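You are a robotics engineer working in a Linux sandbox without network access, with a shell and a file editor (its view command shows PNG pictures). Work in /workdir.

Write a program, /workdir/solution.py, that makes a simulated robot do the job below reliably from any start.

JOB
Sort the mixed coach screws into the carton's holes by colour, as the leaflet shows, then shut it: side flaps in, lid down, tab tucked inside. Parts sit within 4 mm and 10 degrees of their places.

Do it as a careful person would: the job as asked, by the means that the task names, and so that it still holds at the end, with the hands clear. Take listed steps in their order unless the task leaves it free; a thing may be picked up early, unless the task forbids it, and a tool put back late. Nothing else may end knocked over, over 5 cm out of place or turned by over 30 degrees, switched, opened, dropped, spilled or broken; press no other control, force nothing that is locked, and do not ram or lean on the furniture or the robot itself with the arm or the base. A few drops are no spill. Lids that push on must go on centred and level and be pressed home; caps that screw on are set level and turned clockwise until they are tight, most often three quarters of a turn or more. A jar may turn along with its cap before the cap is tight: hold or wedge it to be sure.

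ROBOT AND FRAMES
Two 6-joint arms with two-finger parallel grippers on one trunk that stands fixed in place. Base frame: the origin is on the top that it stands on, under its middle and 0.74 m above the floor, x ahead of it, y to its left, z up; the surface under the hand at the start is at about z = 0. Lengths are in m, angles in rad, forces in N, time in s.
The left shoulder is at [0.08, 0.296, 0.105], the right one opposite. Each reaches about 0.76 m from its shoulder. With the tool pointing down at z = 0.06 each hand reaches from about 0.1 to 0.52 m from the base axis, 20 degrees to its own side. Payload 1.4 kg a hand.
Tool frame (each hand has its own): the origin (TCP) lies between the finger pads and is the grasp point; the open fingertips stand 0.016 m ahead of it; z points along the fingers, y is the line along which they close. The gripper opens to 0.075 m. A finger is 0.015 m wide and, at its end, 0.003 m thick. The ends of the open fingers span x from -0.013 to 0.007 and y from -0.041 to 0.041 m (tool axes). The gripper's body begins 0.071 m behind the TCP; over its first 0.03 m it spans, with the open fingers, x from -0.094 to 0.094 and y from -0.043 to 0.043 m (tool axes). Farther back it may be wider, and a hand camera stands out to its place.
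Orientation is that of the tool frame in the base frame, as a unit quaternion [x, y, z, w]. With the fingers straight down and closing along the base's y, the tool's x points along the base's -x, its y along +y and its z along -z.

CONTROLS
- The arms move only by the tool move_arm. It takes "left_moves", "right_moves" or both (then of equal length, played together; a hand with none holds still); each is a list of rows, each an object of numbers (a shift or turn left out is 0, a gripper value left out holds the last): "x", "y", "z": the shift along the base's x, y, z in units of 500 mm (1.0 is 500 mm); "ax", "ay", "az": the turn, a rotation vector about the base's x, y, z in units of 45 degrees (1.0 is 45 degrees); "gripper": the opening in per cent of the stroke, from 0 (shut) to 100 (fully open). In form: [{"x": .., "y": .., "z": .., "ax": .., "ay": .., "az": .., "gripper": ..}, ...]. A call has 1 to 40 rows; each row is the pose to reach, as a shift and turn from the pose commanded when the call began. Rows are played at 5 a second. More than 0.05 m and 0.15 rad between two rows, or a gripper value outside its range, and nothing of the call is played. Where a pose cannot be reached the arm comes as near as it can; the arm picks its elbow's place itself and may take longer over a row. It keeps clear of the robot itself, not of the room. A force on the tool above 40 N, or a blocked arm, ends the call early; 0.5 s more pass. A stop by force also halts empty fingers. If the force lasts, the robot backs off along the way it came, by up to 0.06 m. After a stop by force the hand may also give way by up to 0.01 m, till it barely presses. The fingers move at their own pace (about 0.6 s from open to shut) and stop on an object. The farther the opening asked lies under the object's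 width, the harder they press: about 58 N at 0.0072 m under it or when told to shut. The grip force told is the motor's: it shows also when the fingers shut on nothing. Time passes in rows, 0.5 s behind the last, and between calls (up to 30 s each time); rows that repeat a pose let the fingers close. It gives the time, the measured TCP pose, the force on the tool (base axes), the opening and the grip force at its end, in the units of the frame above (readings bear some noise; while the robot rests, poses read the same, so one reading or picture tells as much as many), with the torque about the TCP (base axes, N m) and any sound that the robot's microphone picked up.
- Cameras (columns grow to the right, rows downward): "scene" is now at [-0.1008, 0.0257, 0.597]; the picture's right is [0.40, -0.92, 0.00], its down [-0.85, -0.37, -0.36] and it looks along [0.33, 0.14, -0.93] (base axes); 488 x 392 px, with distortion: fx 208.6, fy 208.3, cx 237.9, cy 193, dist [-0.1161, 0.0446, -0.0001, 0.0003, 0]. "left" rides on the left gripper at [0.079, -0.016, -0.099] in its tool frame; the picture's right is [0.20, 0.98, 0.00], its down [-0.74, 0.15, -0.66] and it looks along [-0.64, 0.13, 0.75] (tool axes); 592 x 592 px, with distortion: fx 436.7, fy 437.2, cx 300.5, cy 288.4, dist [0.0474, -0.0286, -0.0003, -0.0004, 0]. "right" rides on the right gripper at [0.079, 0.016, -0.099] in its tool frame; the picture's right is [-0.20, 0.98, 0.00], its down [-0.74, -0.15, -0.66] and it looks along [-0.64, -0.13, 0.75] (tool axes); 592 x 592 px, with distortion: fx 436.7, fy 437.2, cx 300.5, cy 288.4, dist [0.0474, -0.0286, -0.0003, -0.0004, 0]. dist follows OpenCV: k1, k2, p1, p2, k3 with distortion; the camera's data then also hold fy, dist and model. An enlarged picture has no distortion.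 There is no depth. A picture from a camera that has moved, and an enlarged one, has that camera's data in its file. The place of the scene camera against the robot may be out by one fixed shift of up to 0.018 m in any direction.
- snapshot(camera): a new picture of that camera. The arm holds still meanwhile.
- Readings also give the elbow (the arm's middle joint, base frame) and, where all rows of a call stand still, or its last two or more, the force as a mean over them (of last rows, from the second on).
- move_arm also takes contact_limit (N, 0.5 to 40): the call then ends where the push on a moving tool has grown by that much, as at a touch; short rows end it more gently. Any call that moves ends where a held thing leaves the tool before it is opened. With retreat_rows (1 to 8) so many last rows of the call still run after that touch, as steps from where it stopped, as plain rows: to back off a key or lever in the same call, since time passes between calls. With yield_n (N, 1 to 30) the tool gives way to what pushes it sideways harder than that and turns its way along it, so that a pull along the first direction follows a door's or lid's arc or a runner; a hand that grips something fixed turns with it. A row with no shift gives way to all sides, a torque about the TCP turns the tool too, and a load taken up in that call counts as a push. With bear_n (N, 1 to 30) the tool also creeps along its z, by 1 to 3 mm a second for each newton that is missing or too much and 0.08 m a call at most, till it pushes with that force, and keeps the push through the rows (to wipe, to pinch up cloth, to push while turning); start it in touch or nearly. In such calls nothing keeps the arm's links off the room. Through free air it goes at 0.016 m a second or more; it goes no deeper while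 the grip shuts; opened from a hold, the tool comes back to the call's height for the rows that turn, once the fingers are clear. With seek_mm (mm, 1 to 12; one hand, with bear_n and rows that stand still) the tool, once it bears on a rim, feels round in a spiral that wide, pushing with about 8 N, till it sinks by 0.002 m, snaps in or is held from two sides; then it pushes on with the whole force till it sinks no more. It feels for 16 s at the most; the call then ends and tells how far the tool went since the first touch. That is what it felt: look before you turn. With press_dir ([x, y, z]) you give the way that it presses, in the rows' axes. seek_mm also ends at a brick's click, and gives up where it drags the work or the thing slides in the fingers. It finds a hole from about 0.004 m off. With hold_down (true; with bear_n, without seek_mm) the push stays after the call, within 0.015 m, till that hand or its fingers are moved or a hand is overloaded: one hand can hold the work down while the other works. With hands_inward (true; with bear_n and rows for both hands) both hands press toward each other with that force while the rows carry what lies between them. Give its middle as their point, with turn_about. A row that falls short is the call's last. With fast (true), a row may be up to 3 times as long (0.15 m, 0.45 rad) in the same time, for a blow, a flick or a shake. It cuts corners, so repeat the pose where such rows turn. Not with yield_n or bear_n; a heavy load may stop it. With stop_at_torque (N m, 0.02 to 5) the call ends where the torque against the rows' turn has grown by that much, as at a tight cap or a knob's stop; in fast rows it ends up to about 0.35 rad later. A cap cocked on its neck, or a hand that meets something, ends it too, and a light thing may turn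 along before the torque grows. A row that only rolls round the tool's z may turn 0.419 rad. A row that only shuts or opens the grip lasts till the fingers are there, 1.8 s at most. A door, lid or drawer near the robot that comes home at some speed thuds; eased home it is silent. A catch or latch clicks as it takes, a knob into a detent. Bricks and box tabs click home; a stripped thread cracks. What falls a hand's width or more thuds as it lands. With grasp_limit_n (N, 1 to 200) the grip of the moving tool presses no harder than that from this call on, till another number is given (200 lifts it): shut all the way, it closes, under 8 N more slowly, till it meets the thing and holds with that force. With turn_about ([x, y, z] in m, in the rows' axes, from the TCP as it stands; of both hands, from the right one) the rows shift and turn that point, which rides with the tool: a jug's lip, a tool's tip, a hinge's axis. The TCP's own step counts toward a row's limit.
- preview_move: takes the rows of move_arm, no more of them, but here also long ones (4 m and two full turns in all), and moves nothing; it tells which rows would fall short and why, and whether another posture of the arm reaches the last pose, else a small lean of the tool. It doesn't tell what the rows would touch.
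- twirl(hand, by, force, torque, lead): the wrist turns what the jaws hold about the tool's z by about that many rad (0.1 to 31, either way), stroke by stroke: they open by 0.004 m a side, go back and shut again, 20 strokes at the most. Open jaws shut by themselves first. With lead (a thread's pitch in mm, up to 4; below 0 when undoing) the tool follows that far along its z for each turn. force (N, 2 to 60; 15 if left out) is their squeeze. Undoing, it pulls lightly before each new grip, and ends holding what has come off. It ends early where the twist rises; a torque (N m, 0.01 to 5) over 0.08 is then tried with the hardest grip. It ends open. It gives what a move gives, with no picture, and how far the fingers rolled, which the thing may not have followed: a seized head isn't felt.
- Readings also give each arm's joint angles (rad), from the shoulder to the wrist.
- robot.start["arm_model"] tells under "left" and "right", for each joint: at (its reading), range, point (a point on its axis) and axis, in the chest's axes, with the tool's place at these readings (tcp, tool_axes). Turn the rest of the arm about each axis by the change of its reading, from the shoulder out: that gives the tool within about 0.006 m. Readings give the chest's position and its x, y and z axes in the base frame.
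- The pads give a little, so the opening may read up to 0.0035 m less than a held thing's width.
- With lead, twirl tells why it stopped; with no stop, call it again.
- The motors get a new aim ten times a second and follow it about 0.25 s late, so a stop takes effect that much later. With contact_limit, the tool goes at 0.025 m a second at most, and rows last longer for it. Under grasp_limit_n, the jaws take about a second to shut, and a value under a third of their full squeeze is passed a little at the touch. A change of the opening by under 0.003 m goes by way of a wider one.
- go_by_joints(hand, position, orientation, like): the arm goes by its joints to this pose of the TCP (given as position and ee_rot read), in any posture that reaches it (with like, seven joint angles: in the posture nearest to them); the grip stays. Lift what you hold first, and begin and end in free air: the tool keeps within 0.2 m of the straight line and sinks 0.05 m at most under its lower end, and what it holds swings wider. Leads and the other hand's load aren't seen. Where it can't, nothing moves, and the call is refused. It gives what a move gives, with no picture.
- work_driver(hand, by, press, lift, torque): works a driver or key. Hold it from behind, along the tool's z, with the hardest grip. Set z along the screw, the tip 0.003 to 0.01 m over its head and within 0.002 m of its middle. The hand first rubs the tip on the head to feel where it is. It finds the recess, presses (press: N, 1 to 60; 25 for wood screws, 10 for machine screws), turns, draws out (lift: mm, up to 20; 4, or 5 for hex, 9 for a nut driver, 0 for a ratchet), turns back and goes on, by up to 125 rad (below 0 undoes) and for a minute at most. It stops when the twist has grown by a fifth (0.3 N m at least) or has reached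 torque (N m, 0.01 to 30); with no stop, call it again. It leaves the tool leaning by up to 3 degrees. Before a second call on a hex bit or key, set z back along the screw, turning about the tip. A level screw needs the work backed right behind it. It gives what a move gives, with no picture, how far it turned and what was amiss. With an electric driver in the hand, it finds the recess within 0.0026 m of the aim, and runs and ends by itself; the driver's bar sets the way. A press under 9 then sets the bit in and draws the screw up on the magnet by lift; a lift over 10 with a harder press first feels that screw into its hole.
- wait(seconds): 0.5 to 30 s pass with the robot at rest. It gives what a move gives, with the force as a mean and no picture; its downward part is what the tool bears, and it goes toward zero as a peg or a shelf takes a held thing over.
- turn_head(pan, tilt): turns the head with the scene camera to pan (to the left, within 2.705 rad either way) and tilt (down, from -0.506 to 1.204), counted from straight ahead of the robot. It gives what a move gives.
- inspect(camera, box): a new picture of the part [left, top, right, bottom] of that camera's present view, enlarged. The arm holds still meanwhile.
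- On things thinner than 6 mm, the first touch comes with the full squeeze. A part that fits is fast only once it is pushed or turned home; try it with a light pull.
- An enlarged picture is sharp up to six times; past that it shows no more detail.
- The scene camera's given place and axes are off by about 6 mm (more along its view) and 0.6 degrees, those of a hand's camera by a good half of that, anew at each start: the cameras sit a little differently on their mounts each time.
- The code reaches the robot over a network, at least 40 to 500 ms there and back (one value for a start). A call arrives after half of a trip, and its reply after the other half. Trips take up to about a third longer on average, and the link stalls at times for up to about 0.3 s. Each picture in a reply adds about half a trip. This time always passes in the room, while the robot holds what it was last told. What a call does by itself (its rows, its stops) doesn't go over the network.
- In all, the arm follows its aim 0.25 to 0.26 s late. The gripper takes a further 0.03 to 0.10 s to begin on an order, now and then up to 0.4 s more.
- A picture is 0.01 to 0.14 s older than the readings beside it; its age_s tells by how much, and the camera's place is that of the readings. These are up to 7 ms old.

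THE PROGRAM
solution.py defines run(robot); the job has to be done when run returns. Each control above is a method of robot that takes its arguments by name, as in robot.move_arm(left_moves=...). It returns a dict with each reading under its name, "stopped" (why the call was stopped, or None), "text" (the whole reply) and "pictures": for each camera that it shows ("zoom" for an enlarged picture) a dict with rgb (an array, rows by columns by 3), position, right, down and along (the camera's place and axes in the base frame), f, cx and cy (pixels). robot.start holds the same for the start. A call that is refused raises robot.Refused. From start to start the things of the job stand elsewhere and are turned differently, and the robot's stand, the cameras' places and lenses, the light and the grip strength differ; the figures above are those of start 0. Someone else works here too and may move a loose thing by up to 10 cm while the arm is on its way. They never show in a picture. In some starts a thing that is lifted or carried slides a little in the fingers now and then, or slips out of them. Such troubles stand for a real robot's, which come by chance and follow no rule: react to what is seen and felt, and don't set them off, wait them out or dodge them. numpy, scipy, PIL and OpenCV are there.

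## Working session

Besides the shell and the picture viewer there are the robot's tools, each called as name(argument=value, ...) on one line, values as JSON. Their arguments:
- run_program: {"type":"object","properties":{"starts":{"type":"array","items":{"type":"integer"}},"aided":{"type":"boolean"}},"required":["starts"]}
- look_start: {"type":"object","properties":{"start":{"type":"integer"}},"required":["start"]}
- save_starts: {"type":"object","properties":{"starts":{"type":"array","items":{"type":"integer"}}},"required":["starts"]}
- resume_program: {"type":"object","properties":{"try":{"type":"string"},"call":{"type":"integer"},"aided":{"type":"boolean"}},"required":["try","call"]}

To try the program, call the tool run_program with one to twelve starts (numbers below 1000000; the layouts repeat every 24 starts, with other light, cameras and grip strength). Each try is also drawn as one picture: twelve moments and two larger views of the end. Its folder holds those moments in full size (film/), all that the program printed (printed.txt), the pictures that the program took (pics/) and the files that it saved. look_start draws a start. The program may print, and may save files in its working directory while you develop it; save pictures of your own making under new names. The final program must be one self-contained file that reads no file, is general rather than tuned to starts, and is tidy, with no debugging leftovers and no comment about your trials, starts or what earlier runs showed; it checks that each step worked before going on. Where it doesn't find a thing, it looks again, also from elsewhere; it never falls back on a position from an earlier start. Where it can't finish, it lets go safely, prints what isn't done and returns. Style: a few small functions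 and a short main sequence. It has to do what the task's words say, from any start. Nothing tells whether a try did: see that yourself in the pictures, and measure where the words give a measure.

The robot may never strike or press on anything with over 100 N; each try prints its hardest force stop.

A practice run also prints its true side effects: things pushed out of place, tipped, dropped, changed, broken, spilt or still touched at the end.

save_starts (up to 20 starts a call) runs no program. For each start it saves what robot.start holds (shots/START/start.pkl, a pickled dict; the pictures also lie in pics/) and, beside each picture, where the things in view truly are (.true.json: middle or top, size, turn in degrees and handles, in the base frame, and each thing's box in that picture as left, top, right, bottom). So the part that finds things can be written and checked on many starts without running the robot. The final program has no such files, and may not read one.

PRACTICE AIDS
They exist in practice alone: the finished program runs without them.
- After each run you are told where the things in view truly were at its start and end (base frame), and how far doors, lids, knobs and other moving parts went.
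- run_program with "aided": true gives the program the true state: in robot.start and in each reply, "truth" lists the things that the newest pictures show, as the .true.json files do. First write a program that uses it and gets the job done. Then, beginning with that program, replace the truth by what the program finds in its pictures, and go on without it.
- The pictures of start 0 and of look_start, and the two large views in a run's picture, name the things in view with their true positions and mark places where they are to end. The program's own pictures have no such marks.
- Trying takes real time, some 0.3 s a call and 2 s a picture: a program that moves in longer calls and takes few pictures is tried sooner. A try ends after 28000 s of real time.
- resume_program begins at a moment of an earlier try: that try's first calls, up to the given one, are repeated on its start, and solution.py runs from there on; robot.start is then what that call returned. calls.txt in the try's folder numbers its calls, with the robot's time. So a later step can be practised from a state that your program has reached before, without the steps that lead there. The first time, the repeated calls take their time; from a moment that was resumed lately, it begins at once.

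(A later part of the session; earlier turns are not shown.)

run_program(starts=[91,92,93,94,95,96,97,98,99,100,101,102], aided=false)

```text
start 91: the program ran to its end; ended at 602 s after 272 calls; force stops 0; side effects: none; picture: runs/052_start91/film.png
truly, at the start (base frame, m): coach screw carton middle [0.188, 0.031, 0.028], turned -70.0 degrees; yellow coach screw middle [0.155, 0.246, 0.029], turned -75.0 degrees; yellow coach screw middle [0.216, 0.211, 0.029], turned -75.0 degrees; yellow coach screw middle [0.266, -0.176, 0.029], turned -69.0 degrees; yellow coach screw middle [0.294, -0.111, 0.029], turned -69.0 degrees; black coach screw middle [0.167, 0.198, 0.029], turned -75.0 degrees; black coach screw middle [0.312, -0.158, 0.029], turned -69.0 degrees; zinc coach screw middle [0.203, 0.259, 0.029], turned -75.0 degrees; zinc coach screw middle [0.248, -0.129, 0.029], turned -69.0 degrees; leaflet middle [0.399, 0.333, 0.133], turned -81.0 degrees; screw block middle [0.185, 0.229, 0.014], turned -75.0 degrees; screw block middle [0.28, -0.144, 0.014], turned -69.0 degrees; coach screw carton tab middle [0.278, 0.064, 0.132], turned to 36.0 degrees (shut 5.0, open 100.0); left coach screw carton flap middle [0.158, 0.112, 0.069], turned to 132.0 degrees (shut 0.0, open 200.0); coach screw carton lid middle [0.255, 0.056, 0.092], turned to 128.0 degrees (shut 0.0, open 200.0); right coach screw carton flap middle [0.217, -0.051, 0.068], turned to 138.0 degrees (shut 0.0, open 200.0)
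truly, at the end (base frame, m): coach screw carton middle [0.197, 0.036, 0.028], turned -67.0 degrees; yellow coach screw middle [0.172, 0.044, 0.027], turned -8.0 degrees; yellow coach screw middle [0.209, 0.06, 0.027], turned -8.0 degrees; black coach screw middle [0.222, 0.027, 0.027], turned -127.0 degrees; black coach screw middle [0.185, 0.013, 0.027], turned -8.0 degrees; zinc coach screw middle [0.236, -0.004, 0.027], turned -127.0 degrees; zinc coach screw middle [0.198, -0.019, 0.027], turned -8.0 degrees; leaflet middle [0.399, 0.333, 0.133], turned -81.0 degrees; screw block middle [0.279, -0.144, 0.014], turned -69.0 degrees; screw block middle [0.185, 0.229, 0.014], turned -75.0 degrees
truly, parts that move: coach screw carton tab turns from 5 (shut) to 100 (open) degrees: 36 at the start, -15 to 36 on the way, 5.8 at the end; left coach screw carton flap turns from 0 (shut) to 200 (open) degrees: 132 at the start, -0 to 132.1 on the way, 1.5 at the end; coach screw carton lid turns from 0 (shut) to 200 (open) degrees: 128 at the start, -0 to 130 on the way, 0 at the end; right coach screw carton flap turns from 0 (shut) to 200 (open) degrees: 138 at the start, -0 to 138.1 on the way, 1.5 at the end
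The screws are sorted and the carton is shut.

start 92: the program ran to its end; ended at 595 s after 290 calls; force stops 0; side effects: none; picture: runs/052_start92/film.png
truly, at the start (base frame, m): coach screw carton middle [0.12, 0.091, 0.028], turned -98.0 degrees; yellow coach screw middle [0.195, 0.283, 0.029], turned -100.0 degrees; yellow coach screw middle [0.236, 0.225, 0.029], turned -100.0 degrees; yellow coach screw middle [0.202, -0.141, 0.029], turned -62.0 degrees; yellow coach screw middle [0.223, -0.074, 0.029], turned -62.0 degrees; black coach screw middle [0.186, 0.234, 0.029], turned -100.0 degrees; black coach screw middle [0.247, -0.118, 0.029], turned -62.0 degrees; zinc coach screw middle [0.244, 0.274, 0.029], turned -100.0 degrees; zinc coach screw middle [0.179, -0.097, 0.029], turned -62.0 degrees; leaflet middle [0.416, 0.341, 0.133], turned -92.0 degrees; screw block middle [0.215, 0.254, 0.014], turned -100.0 degrees; left coach screw carton flap middle [0.132, 0.176, 0.069], turned to 132.0 degrees (shut 0.0, open 200.0); coach screw carton tab middle [0.215, 0.077, 0.132], turned to 36.0 degrees (shut 5.0, open 100.0); coach screw carton lid middle [0.191, 0.08, 0.092], turned to 128.0 degrees (shut 0.0, open 200.0); screw block middle [0.213, -0.107, 0.014], turned -62.0 degrees; right coach screw carton flap middle [0.107, 0.004, 0.068], turned to 138.0 degrees (shut 0.0, open 200.0)
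truly, at the end (base frame, m): coach screw carton middle [0.125, 0.091, 0.028], turned -96.0 degrees; yellow coach screw middle [0.151, 0.14, 0.027], turned -156.0 degrees; yellow coach screw middle [0.111, 0.144, 0.027], turned 145.0 degrees; yellow coach screw middle [0.148, 0.106, 0.027], turned 24.0 degrees; yellow coach screw middle [0.107, 0.111, 0.027], turned 24.0 degrees; black coach screw middle [0.144, 0.072, 0.027], turned 143.0 degrees; black coach screw middle [0.104, 0.076, 0.027], turned 24.0 degrees; zinc coach screw middle [0.14, 0.038, 0.027], turned 83.0 degrees; zinc coach screw middle [0.1, 0.042, 0.027], turned 24.0 degrees; leaflet middle [0.416, 0.341, 0.133], turned -92.0 degrees; screw block middle [0.215, 0.254, 0.014], turned -100.0 degrees; left coach screw carton flap middle [0.132, 0.149, 0.057], turned to 1.5 degrees (shut 0.0, open 200.0); screw block middle [0.212, -0.108, 0.014], turned -62.0 degrees
truly, parts that move: left coach screw carton flap turns from 0 (shut) to 200 (open) degrees: 132 at the start, -0 to 132.1 on the way, 1.5 at the end; coach screw carton tab turns from 5 (shut) to 100 (open) degrees: 36 at the start, 0.6 to 43.4 on the way, 5.8 at the end; coach screw carton lid turns from 0 (shut) to 200 (open) degrees: 128 at the start, -0 to 130.2 on the way, 0 at the end; right coach screw carton flap turns from 0 (shut) to 200 (open) degrees: 138 at the start, -0 to 138.1 on the way, 1.5 at the end
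Looking things over again: the lid is not home.
The screws are sorted and the carton is shut.

start 93: the program ran to its end; ended at 524 s after 256 calls; force stops 0; side effects: none; picture: runs/052_start93/film.png
truly, at the start (base frame, m): coach screw carton middle [0.131, 0.071, 0.028], turned -77.0 degrees; yellow coach screw middle [0.23, 0.363, 0.029], turned -119.0 degrees; yellow coach screw middle [0.249, 0.295, 0.029], turned -119.0 degrees; yellow coach screw middle [0.211, -0.147, 0.029], turned -104.0 degrees; yellow coach screw middle [0.272, -0.11, 0.029], turned -104.0 degrees; black coach screw middle [0.206, 0.319, 0.029], turned -119.0 degrees; black coach screw middle [0.26, -0.159, 0.029], turned -104.0 degrees; zinc coach screw middle [0.274, 0.339, 0.029], turned -119.0 degrees; zinc coach screw middle [0.223, -0.098, 0.029], turned -104.0 degrees; screw block middle [0.24, 0.329, 0.014], turned -119.0 degrees; leaflet middle [0.437, 0.332, 0.133], turned -92.0 degrees; coach screw carton tab middle [0.225, 0.092, 0.132], turned to 36.0 degrees (shut 5.0, open 100.0); coach screw carton lid middle [0.201, 0.087, 0.092], turned to 128.0 degrees (shut 0.0, open 200.0); left coach screw carton flap middle [0.112, 0.155, 0.069], turned to 132.0 degrees (shut 0.0, open 200.0); screw block middle [0.242, -0.129, 0.014], turned -104.0 degrees; right coach screw carton flap middle [0.15, -0.014, 0.068], turned to 138.0 degrees (shut 0.0, open 200.0)
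truly, at the end (base frame, m): coach screw carton middle [0.137, 0.076, 0.028], turned -76.0 degrees; yellow coach screw middle [0.145, 0.13, 0.027], turned -136.0 degrees; yellow coach screw middle [0.105, 0.12, 0.027], turned -136.0 degrees; yellow coach screw middle [0.115, 0.087, 0.027], turned 44.0 degrees; yellow coach screw middle [0.153, 0.097, 0.027], turned -16.0 degrees; black coach screw middle [0.122, 0.054, 0.027], turned 46.0 degrees; black coach screw middle [0.161, 0.065, 0.027], turned -15.0 degrees; zinc coach screw middle [0.169, 0.031, 0.027], turned -136.0 degrees; zinc coach screw middle [0.13, 0.022, 0.027], turned -15.0 degrees; leaflet middle [0.437, 0.332, 0.133], turned -92.0 degrees; screw block middle [0.239, 0.329, 0.014], turned -119.0 degrees; screw block middle [0.241, -0.129, 0.014], turned -104.0 degrees; left coach screw carton flap middle [0.123, 0.132, 0.057], turned to 1.5 degrees (shut 0.0, open 200.0)
truly, parts that move: coach screw carton tab turns from 5 (shut) to 100 (open) degrees: 36 at the start, -10.4 to 36 on the way, 5.8 at the end; coach screw carton lid turns from 0 (shut) to 200 (open) degrees: 128 at the start, -0 to 129.7 on the way, 0 at the end; left coach screw carton flap turns from 0 (shut) to 200 (open) degrees: 132 at the start, -0 to 132.1 on the way, 1.5 at the end; right coach screw carton flap turns from 0 (shut) to 200 (open) degrees: 138 at the start, -0 to 138.1 on the way, 1.5 at the end
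The screws are sorted and the carton is shut.

start 94: the program ran to its end; ended at 502 s after 247 calls; force stops 0; side effects: none; picture: runs/052_start94/film.png
truly, at the start (base frame, m): coach screw carton middle [0.148, 0.111, 0.028], turned -98.0 degrees; yellow coach screw middle [0.24, 0.35, 0.029], turned -120.0 degrees; yellow coach screw middle [0.258, 0.282, 0.029], turned -120.0 degrees; yellow coach screw middle [0.176, -0.221, 0.029], turned -84.0 degrees; yellow coach screw middle [0.22, -0.166, 0.029], turned -84.0 degrees; black coach screw middle [0.215, 0.307, 0.029], turned -120.0 degrees; black coach screw middle [0.226, -0.216, 0.029], turned -84.0 degrees; zinc coach screw middle [0.283, 0.325, 0.029], turned -120.0 degrees; zinc coach screw middle [0.171, -0.171, 0.029], turned -84.0 degrees; screw block middle [0.249, 0.316, 0.014], turned -120.0 degrees; leaflet middle [0.441, 0.342, 0.133], turned -90.0 degrees; left coach screw carton flap middle [0.161, 0.196, 0.069], turned to 132.0 degrees (shut 0.0, open 200.0); coach screw carton tab middle [0.244, 0.097, 0.132], turned to 36.0 degrees (shut 5.0, open 100.0); coach screw carton lid middle [0.22, 0.1, 0.092], turned to 128.0 degrees (shut 0.0, open 200.0); screw block middle [0.198, -0.194, 0.014], turned -84.0 degrees; right coach screw carton flap middle [0.136, 0.024, 0.068], turned to 138.0 degrees (shut 0.0, open 200.0)
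truly, at the end (base frame, m): coach screw carton middle [0.153, 0.112, 0.028], turned -97.0 degrees; yellow coach screw middle [0.18, 0.16, 0.027], turned -97.0 degrees; yellow coach screw middle [0.141, 0.165, 0.027], turned -100.0 degrees; yellow coach screw middle [0.136, 0.132, 0.027], turned -36.0 degrees; yellow coach screw middle [0.175, 0.126, 0.027], turned -37.0 degrees; black coach screw middle [0.132, 0.097, 0.027], turned 144.0 degrees; black coach screw middle [0.171, 0.093, 0.027], turned -37.0 degrees; zinc coach screw middle [0.167, 0.059, 0.027], turned -157.0 degrees; zinc coach screw middle [0.127, 0.063, 0.027], turned 24.0 degrees; leaflet middle [0.441, 0.342, 0.133], turned -90.0 degrees; screw block middle [0.249, 0.316, 0.014], turned -120.0 degrees; screw block middle [0.198, -0.194, 0.014], turned -84.0 degrees; left coach screw carton flap middle [0.161, 0.17, 0.057], turned to 1.5 degrees (shut 0.0, open 200.0); coach screw carton lid middle [0.155, 0.111, 0.059], turned to 0.0 degrees (shut 0.0, open 200.0)
truly, parts that move: left coach screw carton flap turns from 0 (shut) to 200 (open) degrees: 132 at the start, -0 to 132.1 on the way, 1.5 at the end; coach screw carton tab turns from 5 (shut) to 100 (open) degrees: 36 at the start, 1 to 36 on the way, 5.8 at the end; coach screw carton lid turns from 0 (shut) to 200 (open) degrees: 128 at the start, -0 to 129.3 on the way, 0 at the end; right coach screw carton flap turns from 0 (shut) to 200 (open) degrees: 138 at the start, -0 to 138.1 on the way, 1.5 at the end
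The screws are sorted and the carton is shut.

start 95: the program ran to its end; ended at 517 s after 267 calls; force stops 0; side effects: none; picture: runs/052_start95/film.png
truly, at the start (base frame, m): coach screw carton middle [0.184, 0.106, 0.028], turned -104.0 degrees; yellow coach screw middle [0.222, 0.411, 0.029], turned -77.0 degrees; yellow coach screw middle [0.153, -0.191, 0.029], turned -56.0 degrees; yellow coach screw middle [0.167, -0.122, 0.029], turned -56.0 degrees; black coach screw middle [0.195, -0.164, 0.029], turned -56.0 degrees; zinc coach screw middle [0.211, 0.46, 0.029], turned -77.0 degrees; zinc coach screw middle [0.126, -0.15, 0.029], turned -56.0 degrees; screw block middle [0.192, 0.43, 0.014], turned -77.0 degrees; leaflet middle [0.4, 0.383, 0.133], turned -82.0 degrees; screw block middle [0.16, -0.157, 0.014], turned -56.0 degrees; left coach screw carton flap middle [0.204, 0.189, 0.069], turned to 132.0 degrees (shut 0.0, open 200.0); coach screw carton tab middle [0.277, 0.083, 0.132], turned to 36.0 degrees (shut 5.0, open 100.0); right coach screw carton flap middle [0.163, 0.021, 0.068], turned to 138.0 degrees (shut 0.0, open 200.0); coach screw carton lid middle [0.254, 0.088, 0.092], turned to 128.0 degrees (shut 0.0, open 200.0)
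truly, at the end (base frame, m): coach screw carton middle [0.185, 0.105, 0.028], turned -104.0 degrees; yellow coach screw middle [0.216, 0.149, 0.027], turned -104.0 degrees; yellow coach screw middle [0.177, 0.159, 0.027], turned -104.0 degrees; yellow coach screw middle [0.17, 0.127, 0.027], turned -43.0 degrees; yellow coach screw middle [0.209, 0.117, 0.027], turned -45.0 degrees; black coach screw middle [0.201, 0.084, 0.027], turned 136.0 degrees; black coach screw middle [0.161, 0.093, 0.027], turned 17.0 degrees; zinc coach screw middle [0.192, 0.05, 0.027], turned -165.0 degrees; zinc coach screw middle [0.153, 0.06, 0.027], turned -43.0 degrees; leaflet middle [0.4, 0.383, 0.133], turned -82.0 degrees; screw block middle [0.192, 0.43, 0.014], turned -77.0 degrees; left coach screw carton flap middle [0.199, 0.161, 0.057], turned to 1.5 degrees (shut 0.0, open 200.0); screw block middle [0.16, -0.157, 0.014], turned -56.0 degrees; coach screw carton lid middle [0.187, 0.104, 0.059], turned to 0.0 degrees (shut 0.0, open 200.0)
truly, parts that move: left coach screw carton flap turns from 0 (shut) to 200 (open) degrees: 132 at the start, -0 to 132.1 on the way, 1.5 at the end; coach screw carton tab turns from 5 (shut) to 100 (open) degrees: 36 at the start, 0.5 to 36 on the way, 5.8 at the end; right coach screw carton flap turns from 0 (shut) to 200 (open) degrees: 138 at the start, -0 to 138.1 on the way, 1.5 at the end; coach screw carton lid turns from 0 (shut) to 200 (open) degrees: 128 at the start, -0 to 130.7 on the way, 0 at the end
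The screws are sorted and the carton is shut.

start 96: the program ran to its end; ended at 589 s after 265 calls; force stops 0; side effects: none; picture: runs/052_start96/film.png
truly, at the start (base frame, m): coach screw carton middle [0.175, 0.14, 0.028], turned -73.0 degrees; yellow coach screw middle [0.23, 0.384, 0.029], turned -66.0 degrees; yellow coach screw middle [0.174, -0.063, 0.029], turned -79.0 degrees; yellow coach screw middle [0.214, -0.004, 0.029], turned -79.0 degrees; black coach screw middle [0.223, -0.054, 0.029], turned -79.0 degrees; zinc coach screw middle [0.165, -0.014, 0.029], turned -79.0 degrees; coach screw carton tab middle [0.267, 0.168, 0.132], turned to 36.0 degrees (shut 5.0, open 100.0); coach screw carton lid middle [0.244, 0.161, 0.092], turned to 128.0 degrees (shut 0.0, open 200.0); left coach screw carton flap middle [0.15, 0.222, 0.069], turned to 132.0 degrees (shut 0.0, open 200.0); screw block middle [0.197, 0.396, 0.014], turned -66.0 degrees; right coach screw carton flap middle [0.2, 0.056, 0.068], turned to 138.0 degrees (shut 0.0, open 200.0); leaflet middle [0.419, 0.425, 0.133], turned -99.0 degrees; screw block middle [0.194, -0.034, 0.014], turned -79.0 degrees
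truly, at the end (base frame, m): coach screw carton middle [0.184, 0.145, 0.028], turned -72.0 degrees; yellow coach screw middle [0.16, 0.154, 0.027], turned -12.0 degrees; yellow coach screw middle [0.198, 0.167, 0.027], turned -12.0 degrees; black coach screw middle [0.17, 0.123, 0.027], turned 168.0 degrees; black coach screw middle [0.209, 0.135, 0.027], turned -12.0 degrees; zinc coach screw middle [0.22, 0.103, 0.027], turned -131.0 degrees; zinc coach screw middle [0.181, 0.09, 0.027], turned -13.0 degrees; leaflet middle [0.419, 0.425, 0.133], turned -99.0 degrees; screw block middle [0.196, 0.396, 0.014], turned -66.0 degrees; left coach screw carton flap middle [0.166, 0.2, 0.057], turned to 1.5 degrees (shut 0.0, open 200.0); coach screw carton lid middle [0.186, 0.145, 0.059], turned to 0.0 degrees (shut 0.0, open 200.0); coach screw carton tab middle [0.145, 0.132, 0.052], turned to 5.8 degrees (shut 5.0, open 100.0); right coach screw carton flap middle [0.202, 0.089, 0.057], turned to 1.5 degrees (shut 0.0, open 200.0)
truly, parts that move: coach screw carton tab turns from 5 (shut) to 100 (open) degrees: 36 at the start, -15 to 36 on the way, 5.8 at the end; coach screw carton lid turns from 0 (shut) to 200 (open) degrees: 128 at the start, -0 to 129.7 on the way, 0 at the end; left coach screw carton flap turns from 0 (shut) to 200 (open) degrees: 132 at the start, -0 to 132.1 on the way, 1.5 at the end; right coach screw carton flap turns from 0 (shut) to 200 (open) degrees: 138 at the start, -0 to 138.2 on the way, 1.5 at the end
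The screws are sorted and the carton is shut.

start 97: the program ran to its end; ended at 561 s after 246 calls; force stops 0; side effects: none; picture: runs/052_start97/film.png
truly, at the start (base frame, m): coach screw carton middle [0.131, 0.016, 0.028], turned -71.0 degrees; yellow coach screw middle [0.171, 0.312, 0.029], turned -53.0 degrees; yellow coach screw middle [0.241, 0.303, 0.029], turned -53.0 degrees; yellow coach screw middle [0.189, -0.247, 0.029], turned -78.0 degrees; yellow coach screw middle [0.227, -0.188, 0.029], turned -78.0 degrees; black coach screw middle [0.202, 0.272, 0.029], turned -53.0 degrees; black coach screw middle [0.238, -0.237, 0.029], turned -78.0 degrees; zinc coach screw middle [0.211, 0.342, 0.029], turned -53.0 degrees; zinc coach screw middle [0.178, -0.199, 0.029], turned -78.0 degrees; leaflet middle [0.428, 0.382, 0.133], turned -88.0 degrees; screw block middle [0.206, 0.307, 0.014], turned -53.0 degrees; screw block middle [0.208, -0.218, 0.014], turned -78.0 degrees; coach screw carton tab middle [0.222, 0.047, 0.132], turned to 36.0 degrees (shut 5.0, open 100.0); coach screw carton lid middle [0.199, 0.039, 0.092], turned to 128.0 degrees (shut 0.0, open 200.0); left coach screw carton flap middle [0.102, 0.097, 0.069], turned to 132.0 degrees (shut 0.0, open 200.0); right coach screw carton flap middle [0.159, -0.067, 0.068], turned to 138.0 degrees (shut 0.0, open 200.0)
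truly, at the end (base frame, m): coach screw carton middle [0.142, 0.021, 0.028], turned -67.0 degrees; yellow coach screw middle [0.103, 0.061, 0.027], turned -127.0 degrees; yellow coach screw middle [0.14, 0.076, 0.027], turned 173.0 degrees; yellow coach screw middle [0.117, 0.029, 0.027], turned -66.0 degrees; yellow coach screw middle [0.153, 0.045, 0.027], turned -7.0 degrees; black coach screw middle [0.167, 0.013, 0.027], turned 175.0 degrees; black coach screw middle [0.13, -0.003, 0.027], turned -6.0 degrees; zinc coach screw middle [0.144, -0.034, 0.027], turned 174.0 degrees; zinc coach screw middle [0.181, -0.018, 0.027], turned 52.0 degrees; leaflet middle [0.428, 0.382, 0.133], turned -88.0 degrees; screw block middle [0.206, 0.307, 0.014], turned -53.0 degrees; screw block middle [0.207, -0.218, 0.014], turned -78.0 degrees; right coach screw carton flap middle [0.165, -0.032, 0.057], turned to 1.5 degrees (shut 0.0, open 200.0)
truly, parts that move: coach screw carton tab turns from 5 (shut) to 100 (open) degrees: 36 at the start, -15 to 36 on the way, 5.8 at the end; coach screw carton lid turns from 0 (shut) to 200 (open) degrees: 128 at the start, -0 to 129.7 on the way, 0 at the end; left coach screw carton flap turns from 0 (shut) to 200 (open) degrees: 132 at the start, -0 to 132.1 on the way, 1.5 at the end; right coach screw carton flap turns from 0 (shut) to 200 (open) degrees: 138 at the start, -0 to 138.2 on the way, 1.5 at the end
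The screws are sorted and the carton is shut.

start 98: the program ran to its end; ended at 653 s after 289 calls; force stops 0; side effects: none; picture: runs/052_start98/film.png
truly, at the start (base frame, m): coach screw carton middle [0.178, 0.186, 0.028], turned -80.0 degrees; yellow coach screw middle [0.199, 0.39, 0.029], turned -116.0 degrees; yellow coach screw middle [0.223, 0.323, 0.029], turned -116.0 degrees; yellow coach screw middle [0.242, -0.133, 0.029], turned -53.0 degrees; yellow coach screw middle [0.252, -0.063, 0.029], turned -53.0 degrees; black coach screw middle [0.177, 0.345, 0.029], turned -116.0 degrees; black coach screw middle [0.282, -0.103, 0.029], turned -53.0 degrees; zinc coach screw middle [0.244, 0.368, 0.029], turned -116.0 degrees; zinc coach screw middle [0.212, -0.092, 0.029], turned -53.0 degrees; coach screw carton tab middle [0.273, 0.203, 0.132], turned to 36.0 degrees (shut 5.0, open 100.0); coach screw carton lid middle [0.249, 0.199, 0.092], turned to 128.0 degrees (shut 0.0, open 200.0); leaflet middle [0.429, 0.338, 0.133], turned -86.0 degrees; left coach screw carton flap middle [0.163, 0.271, 0.069], turned to 132.0 degrees (shut 0.0, open 200.0); screw block middle [0.211, 0.357, 0.014], turned -116.0 degrees; right coach screw carton flap middle [0.194, 0.1, 0.068], turned to 138.0 degrees (shut 0.0, open 200.0); screw block middle [0.247, -0.098, 0.014], turned -53.0 degrees
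truly, at the end (base frame, m): coach screw carton middle [0.184, 0.19, 0.028], turned -79.0 degrees; yellow coach screw middle [0.161, 0.204, 0.027], turned -18.0 degrees; yellow coach screw middle [0.2, 0.211, 0.027], turned -19.0 degrees; black coach screw middle [0.167, 0.169, 0.027], turned -80.0 degrees; black coach screw middle [0.207, 0.178, 0.027], turned -19.0 degrees; zinc coach screw middle [0.213, 0.145, 0.027], turned -138.0 degrees; zinc coach screw middle [0.174, 0.136, 0.027], turned -18.0 degrees; leaflet middle [0.429, 0.338, 0.133], turned -86.0 degrees; left coach screw carton flap middle [0.172, 0.247, 0.057], turned to 1.5 degrees (shut 0.0, open 200.0); screw block middle [0.21, 0.357, 0.014], turned -116.0 degrees; coach screw carton lid middle [0.186, 0.191, 0.059], turned to 0.0 degrees (shut 0.0, open 200.0); screw block middle [0.247, -0.098, 0.014], turned -54.0 degrees; coach screw carton tab middle [0.143, 0.182, 0.052], turned to 5.8 degrees (shut 5.0, open 100.0); right coach screw carton flap middle [0.195, 0.133, 0.057], turned to 1.5 degrees (shut 0.0, open 200.0)
truly, parts that move: coach screw carton tab turns from 5 (shut) to 100 (open) degrees: 36 at the start, -15 to 36 on the way, 5.8 at the end; coach screw carton lid turns from 0 (shut) to 200 (open) degrees: 128 at the start, -0 to 129.9 on the way, 0 at the end; left coach screw carton flap turns from 0 (shut) to 200 (open) degrees: 132 at the start, -0 to 132.1 on the way, 1.5 at the end; right coach screw carton flap turns from 0 (shut) to 200 (open) degrees: 138 at the start, -0 to 138.1 on the way, 1.5 at the end
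Looking things over again: the lid is not home.
The screws are sorted and the carton is shut.

start 99: the program ran to its end; ended at 545 s after 266 calls; force stops 0; side effects: none; picture: runs/052_start99/film.png
truly, at the start (base frame, m): coach screw carton middle [0.19, 0.147, 0.028], turned -85.0 degrees; yellow coach screw middle [0.217, 0.332, 0.029], turned -80.0 degrees; yellow coach screw middle [0.275, 0.292, 0.029], turned -80.0 degrees; yellow coach screw middle [0.135, -0.086, 0.029], turned -74.0 degrees; yellow coach screw middle [0.169, -0.024, 0.029], turned -74.0 degrees; black coach screw middle [0.226, 0.283, 0.029], turned -80.0 degrees; black coach screw middle [0.183, -0.072, 0.029], turned -74.0 degrees; zinc coach screw middle [0.267, 0.341, 0.029], turned -80.0 degrees; zinc coach screw middle [0.121, -0.038, 0.029], turned -74.0 degrees; leaflet middle [0.424, 0.346, 0.133], turned -91.0 degrees; screw block middle [0.246, 0.312, 0.014], turned -80.0 degrees; coach screw carton tab middle [0.286, 0.155, 0.132], turned to 36.0 degrees (shut 5.0, open 100.0); left coach screw carton flap middle [0.183, 0.233, 0.069], turned to 132.0 degrees (shut 0.0, open 200.0); coach screw carton lid middle [0.262, 0.153, 0.092], turned to 128.0 degrees (shut 0.0, open 200.0); right coach screw carton flap middle [0.197, 0.06, 0.068], turned to 138.0 degrees (shut 0.0, open 200.0); screw block middle [0.152, -0.055, 0.014], turned -74.0 degrees
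truly, at the end (base frame, m): coach screw carton middle [0.197, 0.149, 0.028], turned -83.0 degrees; yellow coach screw middle [0.215, 0.169, 0.027], turned -23.0 degrees; yellow coach screw middle [0.175, 0.164, 0.027], turned -23.0 degrees; black coach screw middle [0.179, 0.13, 0.027], turned -143.0 degrees; black coach screw middle [0.22, 0.135, 0.027], turned -23.0 degrees; zinc coach screw middle [0.224, 0.101, 0.027], turned -145.0 degrees; zinc coach screw middle [0.183, 0.096, 0.027], turned -25.0 degrees; leaflet middle [0.424, 0.346, 0.133], turned -91.0 degrees; screw block middle [0.246, 0.312, 0.014], turned -80.0 degrees; left coach screw carton flap middle [0.19, 0.207, 0.057], turned to 1.5 degrees (shut 0.0, open 200.0); coach screw carton lid middle [0.199, 0.149, 0.059], turned to 0.0 degrees (shut 0.0, open 200.0); coach screw carton tab middle [0.156, 0.144, 0.052], turned to 5.8 degrees (shut 5.0, open 100.0); right coach screw carton flap middle [0.205, 0.091, 0.057], turned to 1.5 degrees (shut 0.0, open 200.0)
truly, parts that move: coach screw carton tab turns from 5 (shut) to 100 (open) degrees: 36 at the start, -11.6 to 36 on the way, 5.8 at the end; left coach screw carton flap turns from 0 (shut) to 200 (open) degrees: 132 at the start, -0 to 132.1 on the way, 1.5 at the end; coach screw carton lid turns from 0 (shut) to 200 (open) degrees: 128 at the start, -0 to 129.8 on the way, 0 at the end; right coach screw carton flap turns from 0 (shut) to 200 (open) degrees: 138 at the start, -0 to 138.1 on the way, 1.5 at the end
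The screws are sorted and the carton is shut.

start 100: the program ran to its end; ended at 572 s after 256 calls; force stops 0; side effects: none; picture: runs/052_start100/film.png
truly, at the start (base frame, m): coach screw carton middle [0.183, 0.137, 0.028], turned -88.0 degrees; yellow coach screw middle [0.249, 0.397, 0.029], turned -104.0 degrees; yellow coach screw middle [0.21, -0.168, 0.029], turned -64.0 degrees; yellow coach screw middle [0.233, -0.101, 0.029], turned -64.0 degrees; black coach screw middle [0.255, -0.146, 0.029], turned -64.0 degrees; zinc coach screw middle [0.188, -0.123, 0.029], turned -64.0 degrees; leaflet middle [0.43, 0.351, 0.133], turned -87.0 degrees; left coach screw carton flap middle [0.179, 0.223, 0.069], turned to 132.0 degrees (shut 0.0, open 200.0); coach screw carton tab middle [0.279, 0.141, 0.132], turned to 36.0 degrees (shut 5.0, open 100.0); coach screw carton lid middle [0.255, 0.14, 0.092], turned to 128.0 degrees (shut 0.0, open 200.0); screw block middle [0.231, 0.427, 0.014], turned -104.0 degrees; screw block middle [0.221, -0.134, 0.014], turned -64.0 degrees; right coach screw carton flap middle [0.186, 0.05, 0.068], turned to 138.0 degrees (shut 0.0, open 200.0)
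truly, at the end (base frame, m): coach screw carton middle [0.189, 0.141, 0.028], turned -87.0 degrees; yellow coach screw middle [0.209, 0.158, 0.027], turned -27.0 degrees; yellow coach screw middle [0.168, 0.157, 0.027], turned -27.0 degrees; black coach screw middle [0.17, 0.123, 0.027], turned 153.0 degrees; black coach screw middle [0.21, 0.125, 0.027], turned -27.0 degrees; zinc coach screw middle [0.212, 0.09, 0.027], turned -148.0 degrees; zinc coach screw middle [0.172, 0.089, 0.027], turned -28.0 degrees; leaflet middle [0.43, 0.351, 0.133], turned -87.0 degrees; screw block middle [0.23, 0.427, 0.014], turned -103.0 degrees; left coach screw carton flap middle [0.186, 0.199, 0.057], turned to 1.5 degrees (shut 0.0, open 200.0); coach screw carton lid middle [0.191, 0.141, 0.059], turned to 0.0 degrees (shut 0.0, open 200.0); screw block middle [0.221, -0.135, 0.014], turned -64.0 degrees; coach screw carton tab middle [0.148, 0.139, 0.052], turned to 5.8 degrees (shut 5.0, open 100.0)
truly, parts that move: left coach screw carton flap turns from 0 (shut) to 200 (open) degrees: 132 at the start, -0 to 132.1 on the way, 1.5 at the end; coach screw carton tab turns from 5 (shut) to 100 (open) degrees: 36 at the start, 0.6 to 36 on the way, 5.8 at the end; coach screw carton lid turns from 0 (shut) to 200 (open) degrees: 128 at the start, -0 to 130.3 on the way, 0 at the end; right coach screw carton flap turns from 0 (shut) to 200 (open) degrees: 138 at the start, -0 to 138.1 on the way, 1.5 at the end
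The screws are sorted and the carton is shut.

start 101: the program ran to its end; ended at 459 s after 260 calls; force stops 0; side effects: none; picture: runs/052_start101/film.png
truly, at the start (base frame, m): coach screw carton middle [0.215, 0.052, 0.028], turned -90.0 degrees; yellow coach screw middle [0.186, 0.249, 0.029], turned -104.0 degrees; yellow coach screw middle [0.223, 0.189, 0.029], turned -104.0 degrees; yellow coach screw middle [0.246, -0.164, 0.029], turned -63.0 degrees; yellow coach screw middle [0.267, -0.096, 0.029], turned -63.0 degrees; black coach screw middle [0.175, 0.2, 0.029], turned -104.0 degrees; black coach screw middle [0.29, -0.141, 0.029], turned -63.0 degrees; zinc coach screw middle [0.235, 0.237, 0.029], turned -104.0 degrees; zinc coach screw middle [0.223, -0.12, 0.029], turned -63.0 degrees; leaflet middle [0.435, 0.271, 0.133], turned -94.0 degrees; screw block middle [0.205, 0.219, 0.014], turned -104.0 degrees; left coach screw carton flap middle [0.216, 0.138, 0.069], turned to 132.0 degrees (shut 0.0, open 200.0); screw block middle [0.257, -0.13, 0.014], turned -63.0 degrees; coach screw carton tab middle [0.311, 0.051, 0.132], turned to 36.0 degrees (shut 5.0, open 100.0); coach screw carton lid middle [0.287, 0.051, 0.092], turned to 128.0 degrees (shut 0.0, open 200.0); right coach screw carton flap middle [0.214, -0.036, 0.068], turned to 138.0 degrees (shut 0.0, open 200.0)
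truly, at the end (base frame, m): coach screw carton middle [0.223, 0.058, 0.028], turned -89.0 degrees; yellow coach screw middle [0.202, 0.108, 0.027], turned -90.0 degrees; yellow coach screw middle [0.242, 0.109, 0.027], turned -148.0 degrees; yellow coach screw middle [0.242, 0.075, 0.027], turned -32.0 degrees; yellow coach screw middle [0.203, 0.074, 0.027], turned -29.0 degrees; black coach screw middle [0.203, 0.04, 0.027], turned -148.0 degrees; black coach screw middle [0.243, 0.041, 0.027], turned -32.0 degrees; zinc coach screw middle [0.204, 0.006, 0.027], turned -91.0 degrees; zinc coach screw middle [0.244, 0.007, 0.027], turned -30.0 degrees; leaflet middle [0.435, 0.271, 0.133], turned -94.0 degrees; screw block middle [0.256, -0.13, 0.014], turned -63.0 degrees; screw block middle [0.204, 0.219, 0.014], turned -104.0 degrees; left coach screw carton flap middle [0.222, 0.116, 0.057], turned to 1.5 degrees (shut 0.0, open 200.0); right coach screw carton flap middle [0.224, -0.001, 0.057], turned to 1.5 degrees (shut 0.0, open 200.0)
truly, parts that move: left coach screw carton flap turns from 0 (shut) to 200 (open) degrees: 132 at the start, -0 to 132.1 on the way, 1.5 at the end; coach screw carton tab turns from 5 (shut) to 100 (open) degrees: 36 at the start, -11.1 to 36 on the way, 5.8 at the end; coach screw carton lid turns from 0 (shut) to 200 (open) degrees: 128 at the start, -0 to 129.8 on the way, 0 at the end; right coach screw carton flap turns from 0 (shut) to 200 (open) degrees: 138 at the start, -0 to 138.1 on the way, 1.5 at the end
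The screws are sorted and the carton is shut.

start 102: the program ran to its end; ended at 501 s after 275 calls; force stops 0; side effects: none; picture: runs/052_start102/film.png
truly, at the start (base frame, m): coach screw carton middle [0.205, 0.175, 0.028], turned -119.0 degrees; yellow coach screw middle [0.245, 0.343, 0.029], turned -120.0 degrees; yellow coach screw middle [0.117, -0.045, 0.029], turned -112.0 degrees; yellow coach screw middle [0.182, -0.017, 0.029], turned -112.0 degrees; black coach screw middle [0.202, 0.368, 0.029], turned -120.0 degrees; black coach screw middle [0.163, -0.064, 0.029], turned -112.0 degrees; zinc coach screw middle [0.27, 0.386, 0.029], turned -120.0 degrees; zinc coach screw middle [0.135, 0.001, 0.029], turned -112.0 degrees; left coach screw carton flap middle [0.246, 0.251, 0.069], turned to 132.0 degrees (shut 0.0, open 200.0); screw block middle [0.236, 0.377, 0.014], turned -120.0 degrees; coach screw carton lid middle [0.268, 0.14, 0.092], turned to 128.0 degrees (shut 0.0, open 200.0); coach screw carton tab middle [0.289, 0.129, 0.132], turned to 36.0 degrees (shut 5.0, open 100.0); leaflet middle [0.431, 0.458, 0.133], turned -90.0 degrees; right coach screw carton flap middle [0.162, 0.099, 0.068], turned to 138.0 degrees (shut 0.0, open 200.0); screw block middle [0.149, -0.031, 0.014], turned -112.0 degrees
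truly, at the end (base frame, m): coach screw carton middle [0.21, 0.175, 0.028], turned -116.0 degrees; yellow coach screw middle [0.215, 0.23, 0.027], turned -57.0 degrees; yellow coach screw middle [0.251, 0.212, 0.027], turned -56.0 degrees; yellow coach screw middle [0.235, 0.181, 0.027], turned 123.0 degrees; yellow coach screw middle [0.2, 0.199, 0.027], turned -176.0 degrees; black coach screw middle [0.185, 0.169, 0.027], turned -176.0 degrees; black coach screw middle [0.22, 0.151, 0.027], turned -177.0 degrees; zinc coach screw middle [0.206, 0.12, 0.027], turned -117.0 degrees; zinc coach screw middle [0.17, 0.138, 0.027], turned -176.0 degrees; leaflet middle [0.431, 0.458, 0.133], turned -90.0 degrees; left coach screw carton flap middle [0.236, 0.227, 0.057], turned to 1.5 degrees (shut 0.0, open 200.0); screw block middle [0.236, 0.377, 0.014], turned -120.0 degrees; coach screw carton lid middle [0.212, 0.174, 0.059], turned to 0.0 degrees (shut 0.0, open 200.0); coach screw carton tab middle [0.173, 0.193, 0.052], turned to 5.8 degrees (shut 5.0, open 100.0); right coach screw carton flap middle [0.184, 0.123, 0.057], turned to 1.5 degrees (shut 0.0, open 200.0)
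truly, parts that move: left coach screw carton flap turns from 0 (shut) to 200 (open) degrees: 132 at the start, -0 to 132.1 on the way, 1.5 at the end; coach screw carton lid turns from 0 (shut) to 200 (open) degrees: 128 at the start, -0 to 130 on the way, 0 at the end; coach screw carton tab turns from 5 (shut) to 100 (open) degrees: 36 at the start, -10.7 to 36 on the way, 5.8 at the end; right coach screw carton flap turns from 0 (shut) to 200 (open) degrees: 138 at the start, -0 to 138.1 on the way, 1.5 at the end
The screws are sorted and the carton is shut.
```

```bash
cd /workdir; cat dev/endsheet.py | head -30; python3 dev/endsheet.py 052; ls runs/052_start91 runs/052_start91/film | head -30
```

```text
import sys,glob
from PIL import Image,ImageDraw
runs=sorted(glob.glob(f'/workdir/runs/{sys.argv[1]}_*'),key=lambda r:int(r.split('start')[-1]))
W,H=320,256; sheet=Image.new('RGB',(W*6,H*((len(runs)+2)//3)))
for i,r in enumerate(runs):
    z=sorted(glob.glob(r+'/pics/*_zoom.png'))
    for j,f in enumerate((z[-4],z[-1])):
        im=Image.open(f).convert('RGB').resize((W,H)); ImageDraw.Draw(im).text((3,3),r.split('/')[-1]+' '+f.split('/')[-1],fill=(255,255,0))
        sheet.paste(im,((i%3*2+j)*W,i//3*H))
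sheet.save('/tmp/end.png')
runs/052_start91:
calls.txt
film
film.png
pics
printed.txt
solution.py

runs/052_start91/film:
00_0s.png
01_21s.png
02_54s.png
03_90s.png
04_119s.png
05_150s.png
06_194s.png
07_245s.png
08_311s.png
09_409s.png
10_511s.png
11_602s.png
```

View /tmp/end.png

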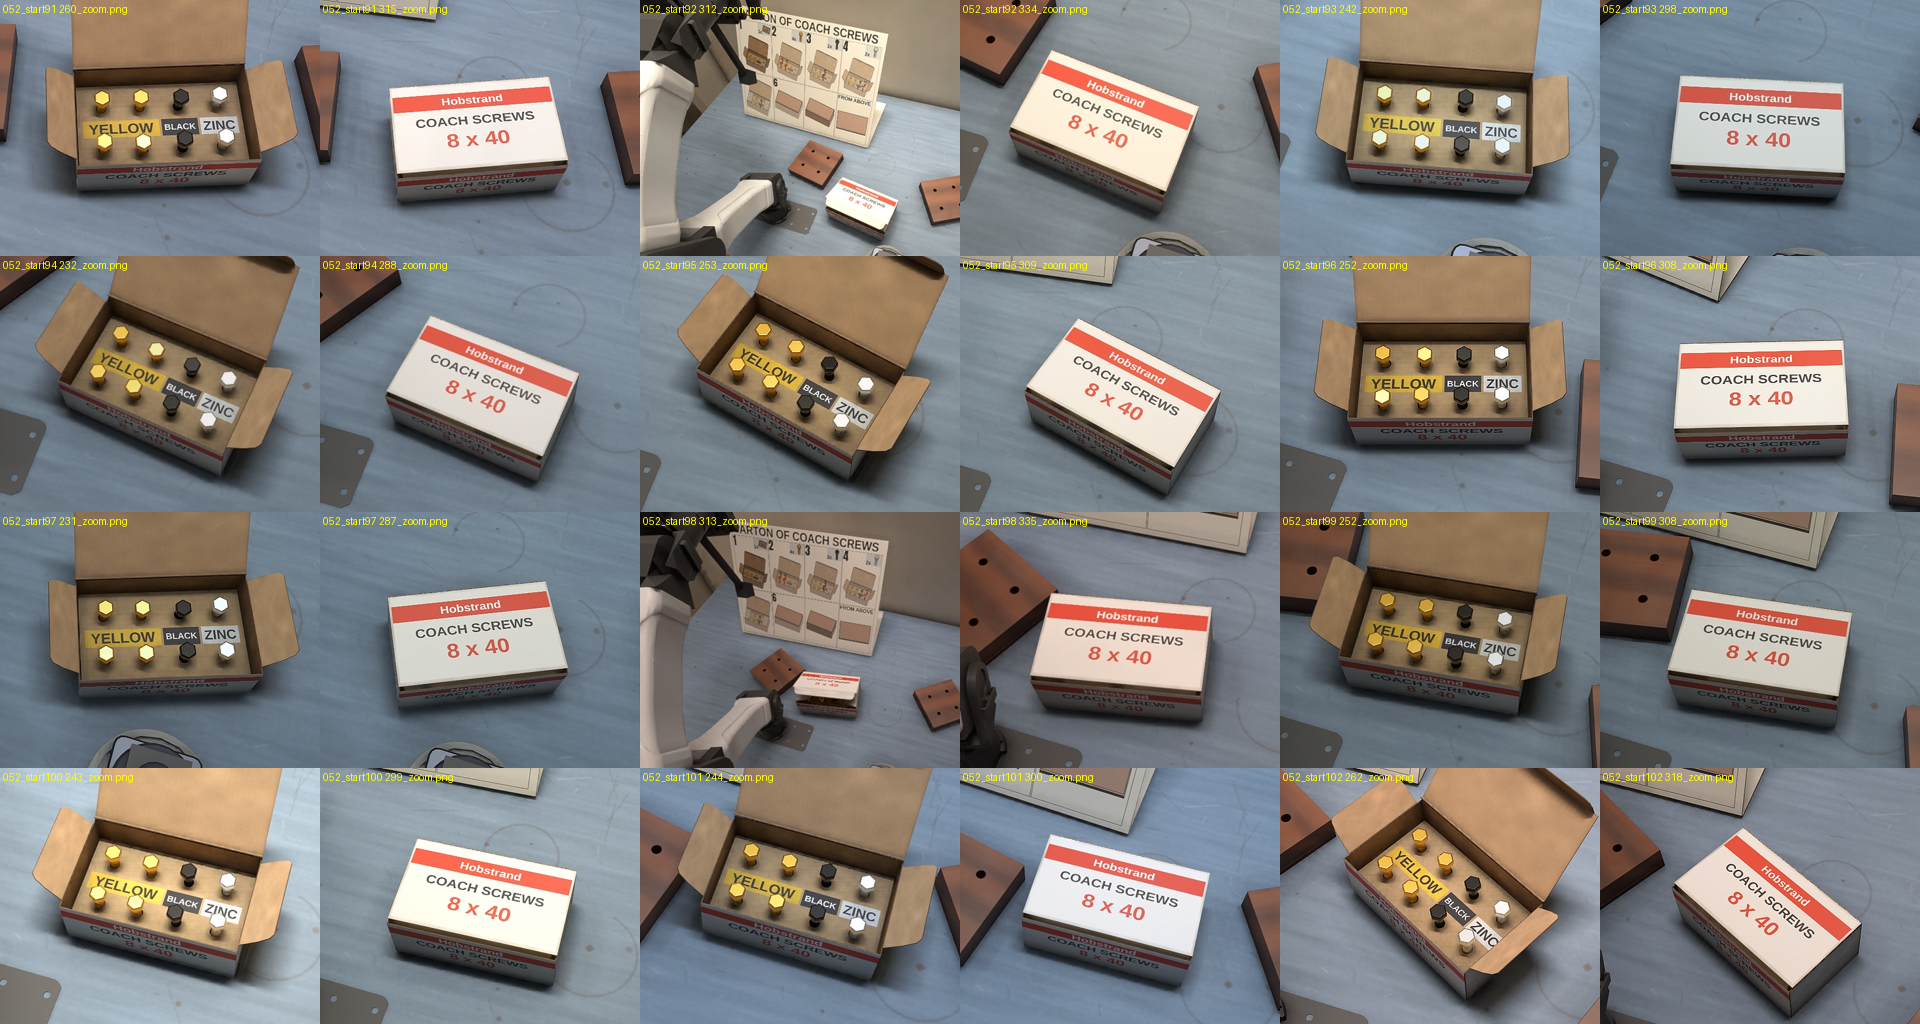

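```bash
cd /workdir && python3 - <<'E'
import glob,numpy as np
from PIL import Image
ims=[]
for s in (92,98):
    z=sorted(glob.glob(f'runs/052_start{s}/pics/*_zoom.png'));print([f[-12:-9] for f in z[-10:]])
    ims+=[Image.open(f).convert('RGB').resize((400,320)) for f in (z[-9],z[-8],z[-7])]
sh=Image.new('RGB',(1200,640))
for i,m in enumerate(ims): sh.paste(m,(i%3*400,i//3*320))
sh.save('/tmp/a.png')
# true end places, mm (from the run's listing): carton x,y,yaw ; start x,y ; screws
D={91:((197,36,-67),(188,31),'y172,44 y209,60 b222,27 b185,13 z236,-4 z198,-19'),
92:((125,91,-96),(120,91),'y151,140 y111,144 y148,106 y107,111 b144,72 b104,76 z140,38 z100,42'),
93:((137,76,-76),(131,71),'y145,130 y105,120 y115,87 y153,97 b122,54 b161,65 z169,31 z130,22'),
94:((153,112,-97),(148,111),'y180,160 y141,165 y136,132 y175,126 b132,97 b171,93 z167,59 z127,63'),
95:((185,105,-104),(184,106),'y216,149 y177,159 y170,127 y209,117 b201,84 b161,93 z192,50 z153,60'),
96:((184,145,-72),(175,140),'y160,154 y198,167 b170,123 b209,135 z220,103 z181,90'),
97:((142,21,-67),(131,16),'y103,61 y140,76 y117,29 y153,45 b167,13 b130,-3 z144,-34 z181,-18'),
98:((184,190,-79),(178,186),'y161,204 y200,211 b167,169 b207,178 z213,145 z174,136'),
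99:((197,149,-83),(190,147),'y215,169 y175,164 b179,130 b220,135 z224,101 z183,96'),
100:((189,141,-87),(183,137),'y209,158 y168,157 b170,123 b210,125 z212,90 z172,89'),
101:((223,58,-89),(215,52),'y202,108 y242,109 y242,75 y203,74 b203,40 b243,41 z204,6 z244,7'),
102:((210,175,-116),(205,175),'y215,230 y251,212 y235,181 y200,199 b185,169 b220,151 z206,120 z170,138')}
H={'y':[(x,y) for x in(-51,-17) for y in(20,-20)],'b':[(17,20),(17,-20)],'z':[(51,20),(51,-20)]}
for s,(c,c0,t) in D.items():
    a=np.radians(c[2]);R=np.array([[np.cos(a),np.sin(a)],[-np.sin(a),np.cos(a)]])
    e=[np.linalg.norm(R@(np.array(w[1:].split(','),float)-c[:2])-H[w[0]],axis=1).min() for w in t.split()]
    print(s,len(e),'worst %.1f mm'%max(e),'carton moved %.0f mm'%np.hypot(c[0]-c0[0],c[1]-c0[1]))
E
cmp solution.py dev/final_v2.py && cmp solution.py runs/052_start102/solution.py && echo "solution.py is the tested file"; grep -n -i -E "open\(|truth|note\(|start [0-9]|run 0|debug|TODO|practice" solution.py
```

```text
['271', '286', '306', '309', '310', '311', '312', '314', '315', '334']
['272', '287', '306', '310', '311', '312', '313', '315', '316', '335']
91 6 worst 1.2 mm carton moved 10 mm
92 8 worst 1.3 mm carton moved 5 mm
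93 8 worst 1.7 mm carton moved 8 mm
94 8 worst 1.6 mm carton moved 5 mm
95 8 worst 1.0 mm carton moved 1 mm
96 6 worst 1.3 mm carton moved 10 mm
97 8 worst 1.1 mm carton moved 12 mm
98 6 worst 1.3 mm carton moved 7 mm
99 6 worst 1.2 mm carton moved 7 mm
100 6 worst 1.4 mm carton moved 7 mm
101 8 worst 0.8 mm carton moved 10 mm
102 8 worst 0.7 mm carton moved 5 mm
solution.py is the tested file
```

View /tmp/a.png

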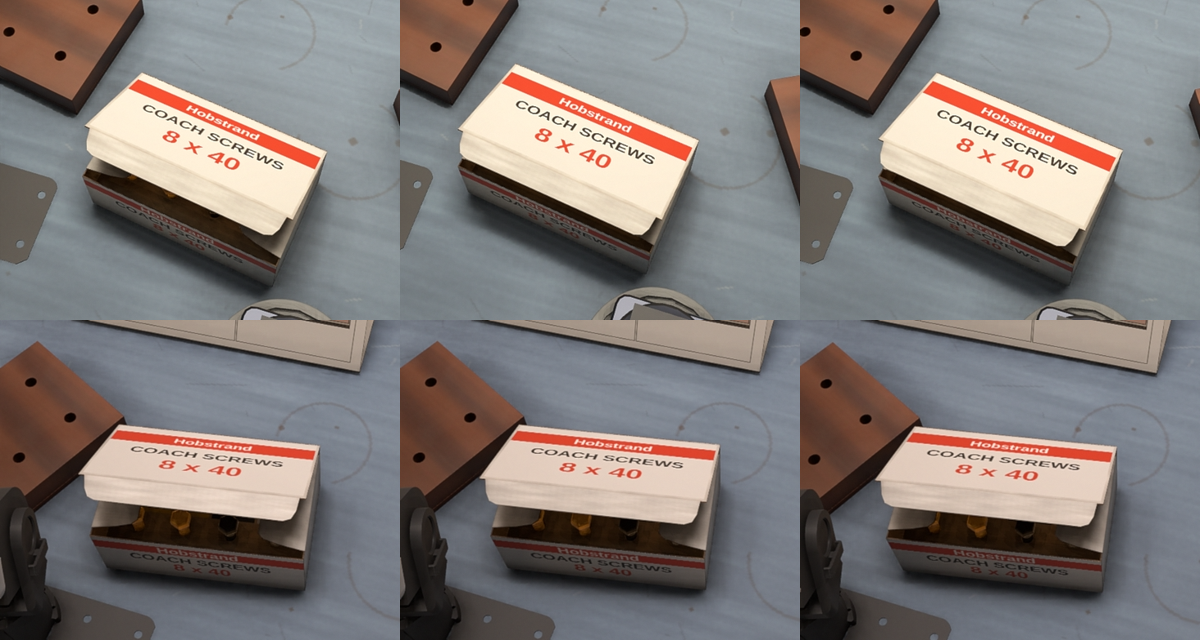

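```bash
cd /workdir && python3 - <<'E'
import glob
from PIL import Image
sh=Image.new('RGB',(976,392))
for i,s in enumerate((92,98)):
    z=sorted(glob.glob(f'runs/052_start{s}/pics/*_zoom.png'));sh.paste(Image.open(z[-11]).convert('RGB').resize((488,392)),(i*488,0))
sh.save('/tmp/a.png')
E
tail -32 solution.py; ls -la solution.py
```

```text
            arm.go(above(arm, arm.pose, least=0))
    scene.rest()


def give_up(scene):
    """Let go safely and tell what is not done."""
    for step in (withdraw, empty_hands, withdraw):
        with contextlib.suppress(Trouble, scene.robot.Refused):
            step(scene)
    missing = [colour for hole, colour in enumerate(HOLE_COLOURS) if hole not in scene.carton.screws]
    print(f"Not done: the carton is not shut. Screws still to sort: {', '.join(missing) or 'none'}.")


def run(robot):
    scene, lookouts = Scene(robot), itertools.cycle(LOOKOUTS)
    for attempt in range(ATTEMPTS):
        try:
            if attempt:
                withdraw(scene)
            else:
                stand_up(scene)
            scene.survey(*next(lookouts))
            empty_hands(scene)
            gather(scene)
            lookouts = itertools.cycle(LOOKOUTS)
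            sort(scene)
            shut(scene)
            print("The screws are sorted and the carton is shut.")
            return
        except (Trouble, robot.Refused) as trouble:
            print(f"Looking things over again: {trouble}.")
    give_up(scene)
-rw-r--r-- 1 agent agent 71778 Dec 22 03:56 solution.py
```

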